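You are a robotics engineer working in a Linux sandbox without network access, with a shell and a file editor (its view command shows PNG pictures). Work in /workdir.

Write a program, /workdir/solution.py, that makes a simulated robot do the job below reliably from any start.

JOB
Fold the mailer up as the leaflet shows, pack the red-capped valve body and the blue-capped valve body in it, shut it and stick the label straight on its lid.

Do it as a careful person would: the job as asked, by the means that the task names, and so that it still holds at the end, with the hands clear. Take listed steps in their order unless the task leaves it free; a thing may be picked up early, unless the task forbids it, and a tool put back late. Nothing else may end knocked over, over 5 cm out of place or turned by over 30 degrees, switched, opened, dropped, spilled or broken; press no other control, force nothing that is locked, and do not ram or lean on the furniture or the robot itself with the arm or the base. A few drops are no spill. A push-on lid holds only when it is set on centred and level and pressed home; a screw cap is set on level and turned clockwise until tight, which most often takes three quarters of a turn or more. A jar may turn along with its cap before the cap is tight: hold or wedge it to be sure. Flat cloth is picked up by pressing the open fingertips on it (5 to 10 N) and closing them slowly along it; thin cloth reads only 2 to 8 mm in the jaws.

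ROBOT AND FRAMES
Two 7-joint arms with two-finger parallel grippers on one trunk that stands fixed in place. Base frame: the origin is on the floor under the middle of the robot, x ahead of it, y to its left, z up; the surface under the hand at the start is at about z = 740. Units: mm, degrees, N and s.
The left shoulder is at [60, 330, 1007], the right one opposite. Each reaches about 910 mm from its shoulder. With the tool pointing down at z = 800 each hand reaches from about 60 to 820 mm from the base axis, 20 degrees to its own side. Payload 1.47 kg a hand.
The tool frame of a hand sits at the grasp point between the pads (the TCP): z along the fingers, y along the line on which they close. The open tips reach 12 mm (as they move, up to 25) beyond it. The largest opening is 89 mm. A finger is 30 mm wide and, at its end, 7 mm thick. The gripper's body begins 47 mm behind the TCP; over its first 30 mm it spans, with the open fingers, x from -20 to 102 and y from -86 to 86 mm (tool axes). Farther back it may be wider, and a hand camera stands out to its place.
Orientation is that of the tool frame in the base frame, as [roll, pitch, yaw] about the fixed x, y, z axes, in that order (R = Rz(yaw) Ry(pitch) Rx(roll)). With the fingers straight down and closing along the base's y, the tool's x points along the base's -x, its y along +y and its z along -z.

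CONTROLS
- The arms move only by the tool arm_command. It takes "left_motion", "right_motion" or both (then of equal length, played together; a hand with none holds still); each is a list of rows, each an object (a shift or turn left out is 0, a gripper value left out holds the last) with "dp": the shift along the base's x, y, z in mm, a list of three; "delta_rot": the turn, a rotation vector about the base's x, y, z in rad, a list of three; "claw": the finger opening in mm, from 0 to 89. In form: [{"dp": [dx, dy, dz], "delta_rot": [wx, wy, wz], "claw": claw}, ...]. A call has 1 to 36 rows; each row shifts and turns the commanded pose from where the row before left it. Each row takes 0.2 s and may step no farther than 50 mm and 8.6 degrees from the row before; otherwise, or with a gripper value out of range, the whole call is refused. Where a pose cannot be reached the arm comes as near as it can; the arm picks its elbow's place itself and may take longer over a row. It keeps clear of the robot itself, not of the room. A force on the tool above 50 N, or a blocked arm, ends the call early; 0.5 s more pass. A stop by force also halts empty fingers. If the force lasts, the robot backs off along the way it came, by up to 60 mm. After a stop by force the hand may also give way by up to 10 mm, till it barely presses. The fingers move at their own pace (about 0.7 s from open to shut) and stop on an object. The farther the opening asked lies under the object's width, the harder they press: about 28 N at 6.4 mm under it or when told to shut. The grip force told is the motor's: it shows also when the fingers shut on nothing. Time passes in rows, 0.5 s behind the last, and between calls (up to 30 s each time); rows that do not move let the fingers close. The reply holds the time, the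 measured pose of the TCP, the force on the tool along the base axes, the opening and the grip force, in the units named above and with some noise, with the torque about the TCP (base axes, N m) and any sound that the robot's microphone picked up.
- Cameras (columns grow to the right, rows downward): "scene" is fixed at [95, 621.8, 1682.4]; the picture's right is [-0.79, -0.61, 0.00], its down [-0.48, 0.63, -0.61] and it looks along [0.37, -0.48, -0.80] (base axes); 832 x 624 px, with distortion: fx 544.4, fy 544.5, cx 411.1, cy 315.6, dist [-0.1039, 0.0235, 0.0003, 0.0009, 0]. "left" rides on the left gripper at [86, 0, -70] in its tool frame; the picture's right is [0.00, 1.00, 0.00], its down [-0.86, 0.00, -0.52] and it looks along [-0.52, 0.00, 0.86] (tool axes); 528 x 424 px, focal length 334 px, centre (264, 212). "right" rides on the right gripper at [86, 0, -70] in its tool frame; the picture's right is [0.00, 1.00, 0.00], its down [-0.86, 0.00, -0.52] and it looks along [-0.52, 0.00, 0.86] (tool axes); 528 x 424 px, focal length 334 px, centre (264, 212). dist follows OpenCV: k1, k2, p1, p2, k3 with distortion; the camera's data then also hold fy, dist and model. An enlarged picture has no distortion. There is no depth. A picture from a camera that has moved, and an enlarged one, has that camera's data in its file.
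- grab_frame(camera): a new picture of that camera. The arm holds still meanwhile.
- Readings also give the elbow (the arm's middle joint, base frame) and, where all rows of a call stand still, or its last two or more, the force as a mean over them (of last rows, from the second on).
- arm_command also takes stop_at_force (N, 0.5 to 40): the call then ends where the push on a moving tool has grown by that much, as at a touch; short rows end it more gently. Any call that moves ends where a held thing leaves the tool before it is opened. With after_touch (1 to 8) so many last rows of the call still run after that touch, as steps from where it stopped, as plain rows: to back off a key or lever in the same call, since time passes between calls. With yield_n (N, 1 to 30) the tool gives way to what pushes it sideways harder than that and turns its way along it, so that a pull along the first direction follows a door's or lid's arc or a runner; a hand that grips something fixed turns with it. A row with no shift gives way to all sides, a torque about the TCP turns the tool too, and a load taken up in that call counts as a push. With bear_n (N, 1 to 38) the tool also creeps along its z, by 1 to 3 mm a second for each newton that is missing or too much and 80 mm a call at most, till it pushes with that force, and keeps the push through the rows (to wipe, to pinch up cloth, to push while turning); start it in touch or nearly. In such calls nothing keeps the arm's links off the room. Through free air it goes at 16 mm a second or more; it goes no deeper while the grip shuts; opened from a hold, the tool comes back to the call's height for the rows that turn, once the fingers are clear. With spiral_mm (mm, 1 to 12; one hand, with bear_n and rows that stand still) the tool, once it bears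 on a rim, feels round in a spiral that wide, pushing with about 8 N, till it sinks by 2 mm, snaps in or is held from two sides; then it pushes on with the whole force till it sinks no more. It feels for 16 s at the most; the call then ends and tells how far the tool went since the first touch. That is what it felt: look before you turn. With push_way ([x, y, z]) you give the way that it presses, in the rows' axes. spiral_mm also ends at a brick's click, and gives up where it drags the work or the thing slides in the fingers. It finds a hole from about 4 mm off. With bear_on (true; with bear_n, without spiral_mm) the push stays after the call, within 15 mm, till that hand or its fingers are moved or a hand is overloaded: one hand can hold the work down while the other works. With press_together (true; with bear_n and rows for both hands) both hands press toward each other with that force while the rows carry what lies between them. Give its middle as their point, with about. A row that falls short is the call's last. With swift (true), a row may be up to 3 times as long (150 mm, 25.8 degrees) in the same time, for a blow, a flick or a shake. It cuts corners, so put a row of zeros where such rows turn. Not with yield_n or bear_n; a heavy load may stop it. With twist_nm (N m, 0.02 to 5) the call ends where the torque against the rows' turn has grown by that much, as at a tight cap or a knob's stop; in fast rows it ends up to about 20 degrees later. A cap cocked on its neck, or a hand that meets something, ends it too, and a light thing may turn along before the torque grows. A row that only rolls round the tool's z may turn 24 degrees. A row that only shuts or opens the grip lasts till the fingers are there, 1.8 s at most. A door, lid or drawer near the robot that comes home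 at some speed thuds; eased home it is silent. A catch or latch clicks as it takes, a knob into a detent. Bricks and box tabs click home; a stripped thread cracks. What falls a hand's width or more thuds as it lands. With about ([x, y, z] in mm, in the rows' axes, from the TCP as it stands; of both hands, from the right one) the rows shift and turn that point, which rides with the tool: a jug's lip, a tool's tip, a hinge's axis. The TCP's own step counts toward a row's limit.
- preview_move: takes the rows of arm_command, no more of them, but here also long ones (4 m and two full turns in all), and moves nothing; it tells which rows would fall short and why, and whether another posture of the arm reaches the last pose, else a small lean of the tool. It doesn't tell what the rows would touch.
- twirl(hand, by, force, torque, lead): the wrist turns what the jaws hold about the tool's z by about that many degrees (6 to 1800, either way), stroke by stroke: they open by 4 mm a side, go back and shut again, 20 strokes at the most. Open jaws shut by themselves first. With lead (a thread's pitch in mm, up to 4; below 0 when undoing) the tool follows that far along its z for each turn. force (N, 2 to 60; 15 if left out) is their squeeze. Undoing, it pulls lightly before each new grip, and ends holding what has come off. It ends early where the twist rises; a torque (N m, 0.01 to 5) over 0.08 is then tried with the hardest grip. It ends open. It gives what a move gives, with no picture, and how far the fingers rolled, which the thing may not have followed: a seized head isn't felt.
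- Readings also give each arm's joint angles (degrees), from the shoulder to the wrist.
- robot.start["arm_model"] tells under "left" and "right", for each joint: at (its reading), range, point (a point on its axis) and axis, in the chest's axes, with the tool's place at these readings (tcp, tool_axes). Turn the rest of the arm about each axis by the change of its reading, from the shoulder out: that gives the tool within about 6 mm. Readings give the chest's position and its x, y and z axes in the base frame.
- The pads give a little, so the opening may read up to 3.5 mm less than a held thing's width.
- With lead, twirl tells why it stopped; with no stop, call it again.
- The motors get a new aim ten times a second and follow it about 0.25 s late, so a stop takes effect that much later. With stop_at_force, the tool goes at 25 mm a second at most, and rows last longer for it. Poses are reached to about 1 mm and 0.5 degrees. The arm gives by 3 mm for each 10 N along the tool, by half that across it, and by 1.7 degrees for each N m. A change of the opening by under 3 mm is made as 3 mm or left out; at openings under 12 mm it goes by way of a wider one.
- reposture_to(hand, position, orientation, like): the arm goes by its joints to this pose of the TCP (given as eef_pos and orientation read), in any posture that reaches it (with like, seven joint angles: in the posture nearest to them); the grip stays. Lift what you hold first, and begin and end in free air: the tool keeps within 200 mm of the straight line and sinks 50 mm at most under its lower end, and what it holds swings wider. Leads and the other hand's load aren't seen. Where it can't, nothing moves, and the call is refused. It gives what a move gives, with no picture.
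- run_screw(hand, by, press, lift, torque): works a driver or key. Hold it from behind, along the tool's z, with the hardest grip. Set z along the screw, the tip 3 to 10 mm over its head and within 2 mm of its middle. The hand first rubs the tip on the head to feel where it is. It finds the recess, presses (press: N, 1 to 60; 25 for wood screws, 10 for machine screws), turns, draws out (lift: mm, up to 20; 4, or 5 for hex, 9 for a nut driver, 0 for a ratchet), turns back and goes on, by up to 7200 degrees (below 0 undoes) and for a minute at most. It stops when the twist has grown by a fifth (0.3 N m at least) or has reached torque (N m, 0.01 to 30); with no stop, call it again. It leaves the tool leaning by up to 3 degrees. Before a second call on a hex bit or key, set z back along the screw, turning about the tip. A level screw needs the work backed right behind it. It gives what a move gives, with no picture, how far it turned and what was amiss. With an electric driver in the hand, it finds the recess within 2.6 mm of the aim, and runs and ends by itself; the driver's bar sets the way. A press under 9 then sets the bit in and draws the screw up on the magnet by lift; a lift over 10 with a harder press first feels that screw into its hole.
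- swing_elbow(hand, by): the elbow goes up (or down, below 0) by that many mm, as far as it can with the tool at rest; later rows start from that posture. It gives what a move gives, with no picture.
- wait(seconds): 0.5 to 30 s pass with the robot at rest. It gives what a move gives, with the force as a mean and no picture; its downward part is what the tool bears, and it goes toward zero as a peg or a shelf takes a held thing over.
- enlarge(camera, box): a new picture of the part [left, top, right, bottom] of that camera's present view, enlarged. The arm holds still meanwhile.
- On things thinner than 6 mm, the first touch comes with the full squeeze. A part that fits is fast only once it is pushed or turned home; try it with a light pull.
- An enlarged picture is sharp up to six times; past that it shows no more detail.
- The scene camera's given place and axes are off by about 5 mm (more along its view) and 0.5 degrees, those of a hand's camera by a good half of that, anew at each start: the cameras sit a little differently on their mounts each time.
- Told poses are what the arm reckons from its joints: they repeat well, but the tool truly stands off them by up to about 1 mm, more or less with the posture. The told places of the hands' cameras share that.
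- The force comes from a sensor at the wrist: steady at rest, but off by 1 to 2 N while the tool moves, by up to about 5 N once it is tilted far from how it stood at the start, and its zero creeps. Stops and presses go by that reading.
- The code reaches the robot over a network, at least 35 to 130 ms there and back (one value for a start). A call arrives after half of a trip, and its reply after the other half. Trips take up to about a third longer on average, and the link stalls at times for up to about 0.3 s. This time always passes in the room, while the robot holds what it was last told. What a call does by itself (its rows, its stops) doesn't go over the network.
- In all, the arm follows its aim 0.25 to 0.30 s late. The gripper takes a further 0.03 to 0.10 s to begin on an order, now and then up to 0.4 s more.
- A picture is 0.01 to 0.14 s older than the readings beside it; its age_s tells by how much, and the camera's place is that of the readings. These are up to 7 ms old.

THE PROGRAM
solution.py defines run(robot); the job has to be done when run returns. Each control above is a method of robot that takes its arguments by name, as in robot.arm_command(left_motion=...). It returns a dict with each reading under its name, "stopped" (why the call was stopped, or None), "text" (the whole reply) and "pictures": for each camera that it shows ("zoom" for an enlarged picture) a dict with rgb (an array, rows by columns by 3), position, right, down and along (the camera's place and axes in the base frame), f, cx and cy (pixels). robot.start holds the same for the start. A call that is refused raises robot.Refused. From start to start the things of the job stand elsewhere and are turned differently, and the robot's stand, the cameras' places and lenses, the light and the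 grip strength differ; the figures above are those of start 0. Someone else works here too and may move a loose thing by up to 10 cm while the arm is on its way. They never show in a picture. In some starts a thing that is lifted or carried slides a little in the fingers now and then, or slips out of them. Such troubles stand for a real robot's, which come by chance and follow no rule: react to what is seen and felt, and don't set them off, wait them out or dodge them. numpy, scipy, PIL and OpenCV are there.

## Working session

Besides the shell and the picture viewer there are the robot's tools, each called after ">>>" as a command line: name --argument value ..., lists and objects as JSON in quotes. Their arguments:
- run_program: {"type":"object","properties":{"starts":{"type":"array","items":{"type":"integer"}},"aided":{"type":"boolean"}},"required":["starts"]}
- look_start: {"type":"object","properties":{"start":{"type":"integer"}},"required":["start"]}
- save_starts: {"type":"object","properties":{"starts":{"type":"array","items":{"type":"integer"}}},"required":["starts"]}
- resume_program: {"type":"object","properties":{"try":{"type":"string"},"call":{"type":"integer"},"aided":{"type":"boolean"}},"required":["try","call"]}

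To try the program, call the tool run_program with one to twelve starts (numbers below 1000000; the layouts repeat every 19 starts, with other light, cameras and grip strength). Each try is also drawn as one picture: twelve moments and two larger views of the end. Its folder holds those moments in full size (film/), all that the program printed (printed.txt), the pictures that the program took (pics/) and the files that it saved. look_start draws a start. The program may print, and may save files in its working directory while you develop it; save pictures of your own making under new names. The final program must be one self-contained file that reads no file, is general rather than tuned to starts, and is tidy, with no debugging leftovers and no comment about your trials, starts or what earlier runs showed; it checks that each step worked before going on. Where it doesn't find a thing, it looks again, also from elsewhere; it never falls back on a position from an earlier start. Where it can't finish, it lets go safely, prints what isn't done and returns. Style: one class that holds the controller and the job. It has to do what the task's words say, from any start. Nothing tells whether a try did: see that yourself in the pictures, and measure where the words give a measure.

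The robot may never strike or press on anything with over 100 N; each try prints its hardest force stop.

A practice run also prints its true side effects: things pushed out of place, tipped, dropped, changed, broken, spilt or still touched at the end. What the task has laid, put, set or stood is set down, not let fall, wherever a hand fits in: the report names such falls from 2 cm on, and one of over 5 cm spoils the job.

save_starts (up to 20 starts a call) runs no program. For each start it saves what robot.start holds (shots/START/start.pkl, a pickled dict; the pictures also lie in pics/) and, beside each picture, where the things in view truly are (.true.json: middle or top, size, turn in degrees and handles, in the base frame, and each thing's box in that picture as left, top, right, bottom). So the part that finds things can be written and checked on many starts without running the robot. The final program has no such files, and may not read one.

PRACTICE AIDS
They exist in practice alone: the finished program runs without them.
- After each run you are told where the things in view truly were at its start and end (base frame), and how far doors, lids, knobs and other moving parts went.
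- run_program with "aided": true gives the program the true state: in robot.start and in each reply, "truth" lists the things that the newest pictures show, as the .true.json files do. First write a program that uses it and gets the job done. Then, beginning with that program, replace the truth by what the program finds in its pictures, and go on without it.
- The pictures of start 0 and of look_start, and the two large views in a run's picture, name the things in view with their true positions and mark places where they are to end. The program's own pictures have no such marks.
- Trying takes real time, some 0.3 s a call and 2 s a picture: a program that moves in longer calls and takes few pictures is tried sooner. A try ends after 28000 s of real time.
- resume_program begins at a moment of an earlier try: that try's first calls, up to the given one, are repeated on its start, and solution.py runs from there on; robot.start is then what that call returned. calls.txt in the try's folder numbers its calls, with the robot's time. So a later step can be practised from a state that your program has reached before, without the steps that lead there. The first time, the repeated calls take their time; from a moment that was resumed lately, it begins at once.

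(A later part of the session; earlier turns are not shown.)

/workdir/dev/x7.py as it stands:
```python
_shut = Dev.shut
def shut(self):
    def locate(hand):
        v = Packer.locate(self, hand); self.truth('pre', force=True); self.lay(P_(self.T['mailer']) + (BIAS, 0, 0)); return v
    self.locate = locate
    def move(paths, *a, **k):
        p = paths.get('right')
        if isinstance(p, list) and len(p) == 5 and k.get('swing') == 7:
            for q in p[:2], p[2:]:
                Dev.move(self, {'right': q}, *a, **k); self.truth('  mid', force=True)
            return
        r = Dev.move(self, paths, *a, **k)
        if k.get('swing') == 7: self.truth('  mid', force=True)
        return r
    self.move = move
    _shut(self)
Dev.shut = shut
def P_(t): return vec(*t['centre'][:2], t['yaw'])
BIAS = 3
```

>>> resume_program --try "095_start1020" --call 284 --aided true

```text
start 1020: the program ran to its end; ended at 608 s after 90 calls; force stops 0; side effects: none; picture: runs/108_start1020/film.png
truly, at the start (base frame, mm): mailer middle [360.0, -38.0, 741.0], turned -115.0 degrees; red-capped valve body middle [324.0, 338.0, 767.0], turned 155.0 degrees; mailer inside top [364.0, -40.0, 743.0], turned -115.0 degrees; blue-capped valve body middle [398.0, 478.0, 767.0], turned 72.0 degrees; label middle [328.0, -341.0, 815.0], turned -68.0 degrees; mailer back wall middle [436.0, -74.0, 741.0], turned to -0.0 degrees (shut 90.0, open 0.0); mailer lid middle [511.0, -109.0, 741.0], turned to -0.0 degrees (shut 90.0, open 0.0); mailer right back ear middle [382.0, -187.0, 741.0], turned to 0.0 degrees (shut 90.0, open 0.0); mailer right lid wing middle [457.0, -220.0, 741.0], turned to 0.0 degrees (shut 90.0, open 0.0); mailer left inner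 wall middle [456.0, 167.0, 741.0], turned to 0.0 degrees (shut 90.0, open 0.0); mailer tuck flap middle [582.0, -142.0, 741.0], turned to -0.0 degrees (shut 90.0, open 0.0); mailer left wall top middle [439.0, 131.0, 741.0], turned to 0.0 degrees (shut 90.0, open 0.0); mailer right outer wall middle [298.0, -170.0, 741.0], turned to -0.0 degrees (shut 90.0, open 0.0); label feeder middle [372.0, -323.0, 777.0], turned -68.0 degrees; mailer left back ear middle [488.0, 41.0, 741.0], turned to 0.0 degrees (shut 90.0, open 0.0); mailer left outer wall middle [422.0, 94.0, 741.0], turned to -0.0 degrees (shut 90.0, open 0.0)
truly, at the end (base frame, mm): mailer middle [459.0, 60.0, 741.0], turned -88.0 degrees; blue-capped valve body middle [466.0, 100.0, 770.0], turned 96.0 degrees; label middle [328.0, -341.0, 815.0], turned -68.0 degrees; mailer right wall top middle [462.0, -45.0, 817.0], turned to 82.3 degrees (shut 90.0, open 0.0); mailer left wall top middle [456.0, 165.0, 817.0], turned to 83.0 degrees (shut 90.0, open 0.0); mailer right lid wing middle [465.0, -36.0, 788.0], turned to 91.1 degrees (shut 90.0, open 0.0); mailer right outer wall middle [462.0, -48.0, 779.0], turned to 89.7 degrees (shut 90.0, open 0.0); mailer right inner wall middle [462.0, -41.0, 781.0], turned to 97.1 degrees (shut 90.0, open 0.0); mailer left lid wing middle [459.0, 157.0, 788.0], turned to 90.3 degrees (shut 90.0, open 0.0); mailer left outer wall middle [456.0, 169.0, 779.0], turned to 89.7 degrees (shut 90.0, open 0.0); mailer left inner wall middle [456.0, 161.0, 781.0], turned to 96.4 degrees (shut 90.0, open 0.0); mailer lid middle [459.0, 60.0, 815.0], turned to 91.5 degrees (shut 90.0, open 0.0); mailer back wall middle [505.0, 61.0, 779.0], turned to 91.0 degrees (shut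 90.0, open 0.0); mailer front wall middle [412.0, 59.0, 779.0], turned to 89.3 degrees (shut 90.0, open 0.0); mailer tuck flap middle [415.0, 59.0, 778.0], turned to 88.2 degrees (shut 90.0, open 0.0); leaflet middle [660.0, 463.0, 873.0], turned -84.0 degrees
truly, parts that move: mailer back wall turns from 90 (shut) to 0 (open) degrees: -0 at the start, -0 to 91 on the way, 91 at the end; mailer lid turns from 90 (shut) to 0 (open) degrees: -0 at the start, -1.2 to 91.5 on the way, 91.5 at the end; mailer right back ear turns from 90 (shut) to 0 (open) degrees: 0 at the start, 0 to 0 on the way, 0 at the end; mailer right lid wing turns from 90 (shut) to 0 (open) degrees: 0 at the start, 0 to 157.3 on the way, 91.1 at the end; mailer left inner wall turns from 90 (shut) to 0 (open) degrees: 0 at the start, 0 to 98.1 on the way, 96.4 at the end; mailer tuck flap turns from 90 (shut) to 0 (open) degrees: -0 at the start, -0 to 117.5 on the way, 88.2 at the end; mailer left wall top turns from 90 (shut) to 0 (open) degrees: 0 at the start, 0 to 83 on the way, 83 at the end; mailer right outer wall turns from 90 (shut) to 0 (open) degrees: -0 at the start, -0 to 89.7 on the way, 89.7 at the end
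```

```bash
cd /workdir; sed -i 's/BIAS = -2.5/BIAS = 3/' dev/x7.py; dev/rs 097 1027 10 13 x7.py
```

```text
resume at call 291
```

>>> resume_program --try "097_start1027" --call 291 --aided true

```text
start 1027: the program ran to its end; ended at 656 s after 89 calls; force stops 0; side effects: none; picture: runs/109_start1027/film.png
truly, at the start (base frame, mm): mailer middle [512.0, -7.0, 741.0], turned -84.0 degrees; red-capped valve body middle [693.0, 255.0, 767.0], turned 63.0 degrees; mailer inside top [516.0, -7.0, 743.0], turned -84.0 degrees; blue-capped valve body middle [667.0, 352.0, 767.0], turned 175.0 degrees; label middle [636.0, -392.0, 815.0], turned -66.0 degrees; mailer left inner wall middle [489.0, 218.0, 741.0], turned to 0.0 degrees (shut 90.0, open 0.0); mailer left wall top middle [493.0, 179.0, 741.0], turned to 0.0 degrees (shut 90.0, open 0.0); mailer right front ear middle [442.0, -140.0, 741.0], turned to -0.0 degrees (shut 90.0, open 0.0); mailer left outer wall middle [497.0, 138.0, 741.0], turned to -0.0 degrees (shut 90.0, open 0.0); mailer right wall top middle [530.0, -193.0, 741.0], turned to 0.0 degrees (shut 90.0, open 0.0); mailer right outer wall middle [526.0, -152.0, 741.0], turned to -0.0 degrees (shut 90.0, open 0.0); mailer right inner wall middle [534.0, -233.0, 741.0], turned to 0.0 degrees (shut 90.0, open 0.0); mailer left front ear middle [417.0, 109.0, 741.0], turned to -0.0 degrees (shut 90.0, open 0.0); mailer left back ear middle [581.0, 126.0, 741.0], turned to 0.0 degrees (shut 90.0, open 0.0); mailer front wall middle [428.0, -15.0, 741.0], turned to -0.0 degrees (shut 90.0, open 0.0); mailer right back ear middle [606.0, -124.0, 741.0], turned to 0.0 degrees (shut 90.0, open 0.0)
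truly, at the end (base frame, mm): mailer middle [498.0, 81.0, 741.0], turned -89.0 degrees; label middle [636.0, -392.0, 815.0], turned -66.0 degrees; mailer left wall top middle [496.0, 187.0, 817.0], turned to 87.4 degrees (shut 90.0, open 0.0); mailer right wall top middle [500.0, -24.0, 817.0], turned to 87.2 degrees (shut 90.0, open 0.0); mailer left lid wing middle [500.0, 178.0, 788.0], turned to 90.7 degrees (shut 90.0, open 0.0); mailer left outer wall middle [496.0, 190.0, 779.0], turned to 89.6 degrees (shut 90.0, open 0.0); mailer left inner wall middle [496.0, 183.0, 780.0], turned to 92.1 degrees (shut 90.0, open 0.0); mailer right lid wing middle [503.0, -15.0, 788.0], turned to 91.5 degrees (shut 90.0, open 0.0); mailer right outer wall middle [500.0, -27.0, 779.0], turned to 89.6 degrees (shut 90.0, open 0.0); mailer lid middle [498.0, 81.0, 815.0], turned to 91.5 degrees (shut 90.0, open 0.0); mailer back wall middle [544.0, 82.0, 779.0], turned to 91.0 degrees (shut 90.0, open 0.0); mailer front wall middle [451.0, 81.0, 779.0], turned to 89.3 degrees (shut 90.0, open 0.0); mailer tuck flap middle [454.0, 81.0, 778.0], turned to 88.2 degrees (shut 90.0, open 0.0); label feeder middle [679.0, -372.0, 777.0], turned -66.0 degrees
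truly, parts that move: mailer left inner wall turns from 90 (shut) to 0 (open) degrees: 0 at the start, 0 to 92.1 on the way, 92.1 at the end; mailer left wall top turns from 90 (shut) to 0 (open) degrees: 0 at the start, 0 to 89.9 on the way, 87.4 at the end; mailer right front ear turns from 90 (shut) to 0 (open) degrees: -0 at the start, -0 to -0 on the way, -0 at the end; mailer left outer wall turns from 90 (shut) to 0 (open) degrees: -0 at the start, -0 to 89.6 on the way, 89.6 at the end; mailer right wall top turns from 90 (shut) to 0 (open) degrees: 0 at the start, 0 to 90 on the way, 87.2 at the end; mailer right outer wall turns from 90 (shut) to 0 (open) degrees: -0 at the start, -0 to 89.6 on the way, 89.6 at the end; mailer right inner wall turns from 90 (shut) to 0 (open) degrees: 0 at the start, 0 to 92.2 on the way, 92.2 at the end; mailer left front ear turns from 90 (shut) to 0 (open) degrees: -0 at the start, -0 to -0 on the way, -0 at the end
```

```bash
cd /workdir; grep -h 'mid\|RETRY\|pre' runs/10[89]_start*/log.txt | sed 's/[lr]iw=..//g; s/[lr]wt=..//g' | cut -c1-100
```

```text
573 pre 459,60,741/-88/0 bw=89 fw=91 llw=90  l=-1  rlw=91  tf=50
583 mid 459,60,741/-88/0 bw=91 fw=90  llw=90  l=19  rlw=91  tf=111
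585 mid 459,60,741/-88/0 bw=91 fw=90  llw=90  l=37  rlw=91  tf=117
586 mid 459,60,741/-88/0 bw=91 fw=90  llw=90  l=46  rlw=91  tf=117
588 mid 459,60,741/-88/0 bw=91 fw=90  llw=90  l=55  rlw=91  tf=118
605 pre 459,60,741/-88/0 bw=91 fw=89  llw=90  l=92  rlw=91  tf=88 label 328,-341,815/-68/0
620 pre 493,81,741/-89/0 bw=89  llw=91  l=6  rlw=92  tf=53
629 mid 493,81,741/-89/0 bw=90 fw=90  llw=91  l=18  rlw=92  tf=110
632 mid 493,82,741/-89/0 bw=90 fw=90  llw=91  l=35  rlw=92  tf=118
633 mid 493,82,741/-89/0 bw=90 fw=90  llw=91  l=45  rlw=92  tf=120
634 mid 497,81,741/-89/0 bw=90 fw=90  llw=91  l=57  rlw=92  tf=117
652 pre 498,81,741/-89/0 bw=91 fw=89  llw=91  l=92  rlw=92  tf=88 label 636,-392,815/-66/0
```

```bash
cd /workdir && dev/fin && cp solution.py dev/final_c.py && wc -l solution.py && diff dev/final_b.py solution.py | head -120
```

```text
attrs set()
1336 solution.py
1336 solution.py
168a169
> DROOPING = WALLS + hinged(hinged([LID] + hinged([COVER[3:-1]], 209.5, 64), 121, 21), CREASE, 90)
1144c1145
<         self.move({hand: [at(56, 48 - width, width, 0) for width in (40, 30, 22, 22)]})
---
>         self.move({hand: [at(56, 46.5 - width, width, 0) for width in (40, 32, 26, 26)]})
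1157c1158
<             corner = vec(0, CREASE, 76.2) + 88.1 * lid
---
>             corner = hinge + 88.1 * lid
1167,1168c1168,1170
<         def upright_at(v, z, width):
<             return self.tool((0, v, z), -Z, -X, width, 1)
---
>         def behind_lid(gap, height, width):
>             tilt = turn(X, droop)
>             return self.tool(hinge + tilt @ vec(0, gap, height), tilt @ -Z, -X, width, 1)
1172,1180c1174,1184
<         start = upright_at(62, 200, 50)
<         self.travel('right', [shifted(start, 40 * Z), start, spanning(50, 117, 30, 42), on_lid(90, 24, 62)])
<         self.move({'right': [start, upright_at(57, 172, 48)]}, step=9)
<         self.move({'right': [upright_at(52, 156, 42), spanning(2, 115, 14, 30)]}, step=9, swing=5)
<         for stroke in ([(angle, 115, 14, 30) for angle in (8, 14, 20)],
<                        [(26, 115, 15, 32), (32, 116, 17, 35), (38, 116, 20, 38)],
<                        [(angle, fold, 20, 38) for angle, fold in zip((42, 46, 50, 54, 57), (116, 116, 114, 111, 108))]):
<             self.move({'right': [spanning(*posture) for posture in stroke]}, step=9, swing=7)
<             if np.linalg.norm(self.force('right')) > 20:
---
>         hinge, droop = vec(0, CREASE, 76.2), 21 if self.shape is DROOPING else 0
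>         start = behind_lid(15.4, 124, 50)
>         self.travel('right', [backed(start, 40), start, spanning(50, 117, 30, 42), on_lid(90, 24, 62)])
>         self.move({'right': [start, behind_lid(10.4, 96, 48)]}, step=9)
>         self.move({'right': [behind_lid(5.4, 80, 42), spanning(droop + 2, 115, 14, 30)]}, step=9, swing=5)
>         for stroke in ([spanning(max(angle, droop + 2), 115, 14, 30) for angle in (8, 14, 20)],
>                        [spanning(26, 117, 15, 32), spanning(32, 119, 17, 35), spanning(38, 120, 20, 38)],
>                        [spanning(angle, 120, 20, 38) for angle in (42, 46, 50, 53, 56)]):
>             self.move({'right': stroke}, step=9, swing=7)
>             if np.linalg.norm(self.force('right')) > 14 or self.width('right') > stroke[-1][2] + 7:
>                 self.shape = DROOPING  # A lid that was half way down springs back only in part.
1182c1186,1187
<         self.move({'right': [on_lid(59, 20, 54, 30), on_lid(64, 22, 62, 15), on_lid(70, 24, 62)]}, step=7, swing=6)
---
>         self.move({'right': [spanning(57, 108, 20, 38), on_lid(59, 20, 54, 30), on_lid(64, 22, 62, 15),
>                              on_lid(70, 24, 62)]}, step=7, swing=6)
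1190c1195
<             self.shape = AJAR
---
>             self.shape = DROOPING
```

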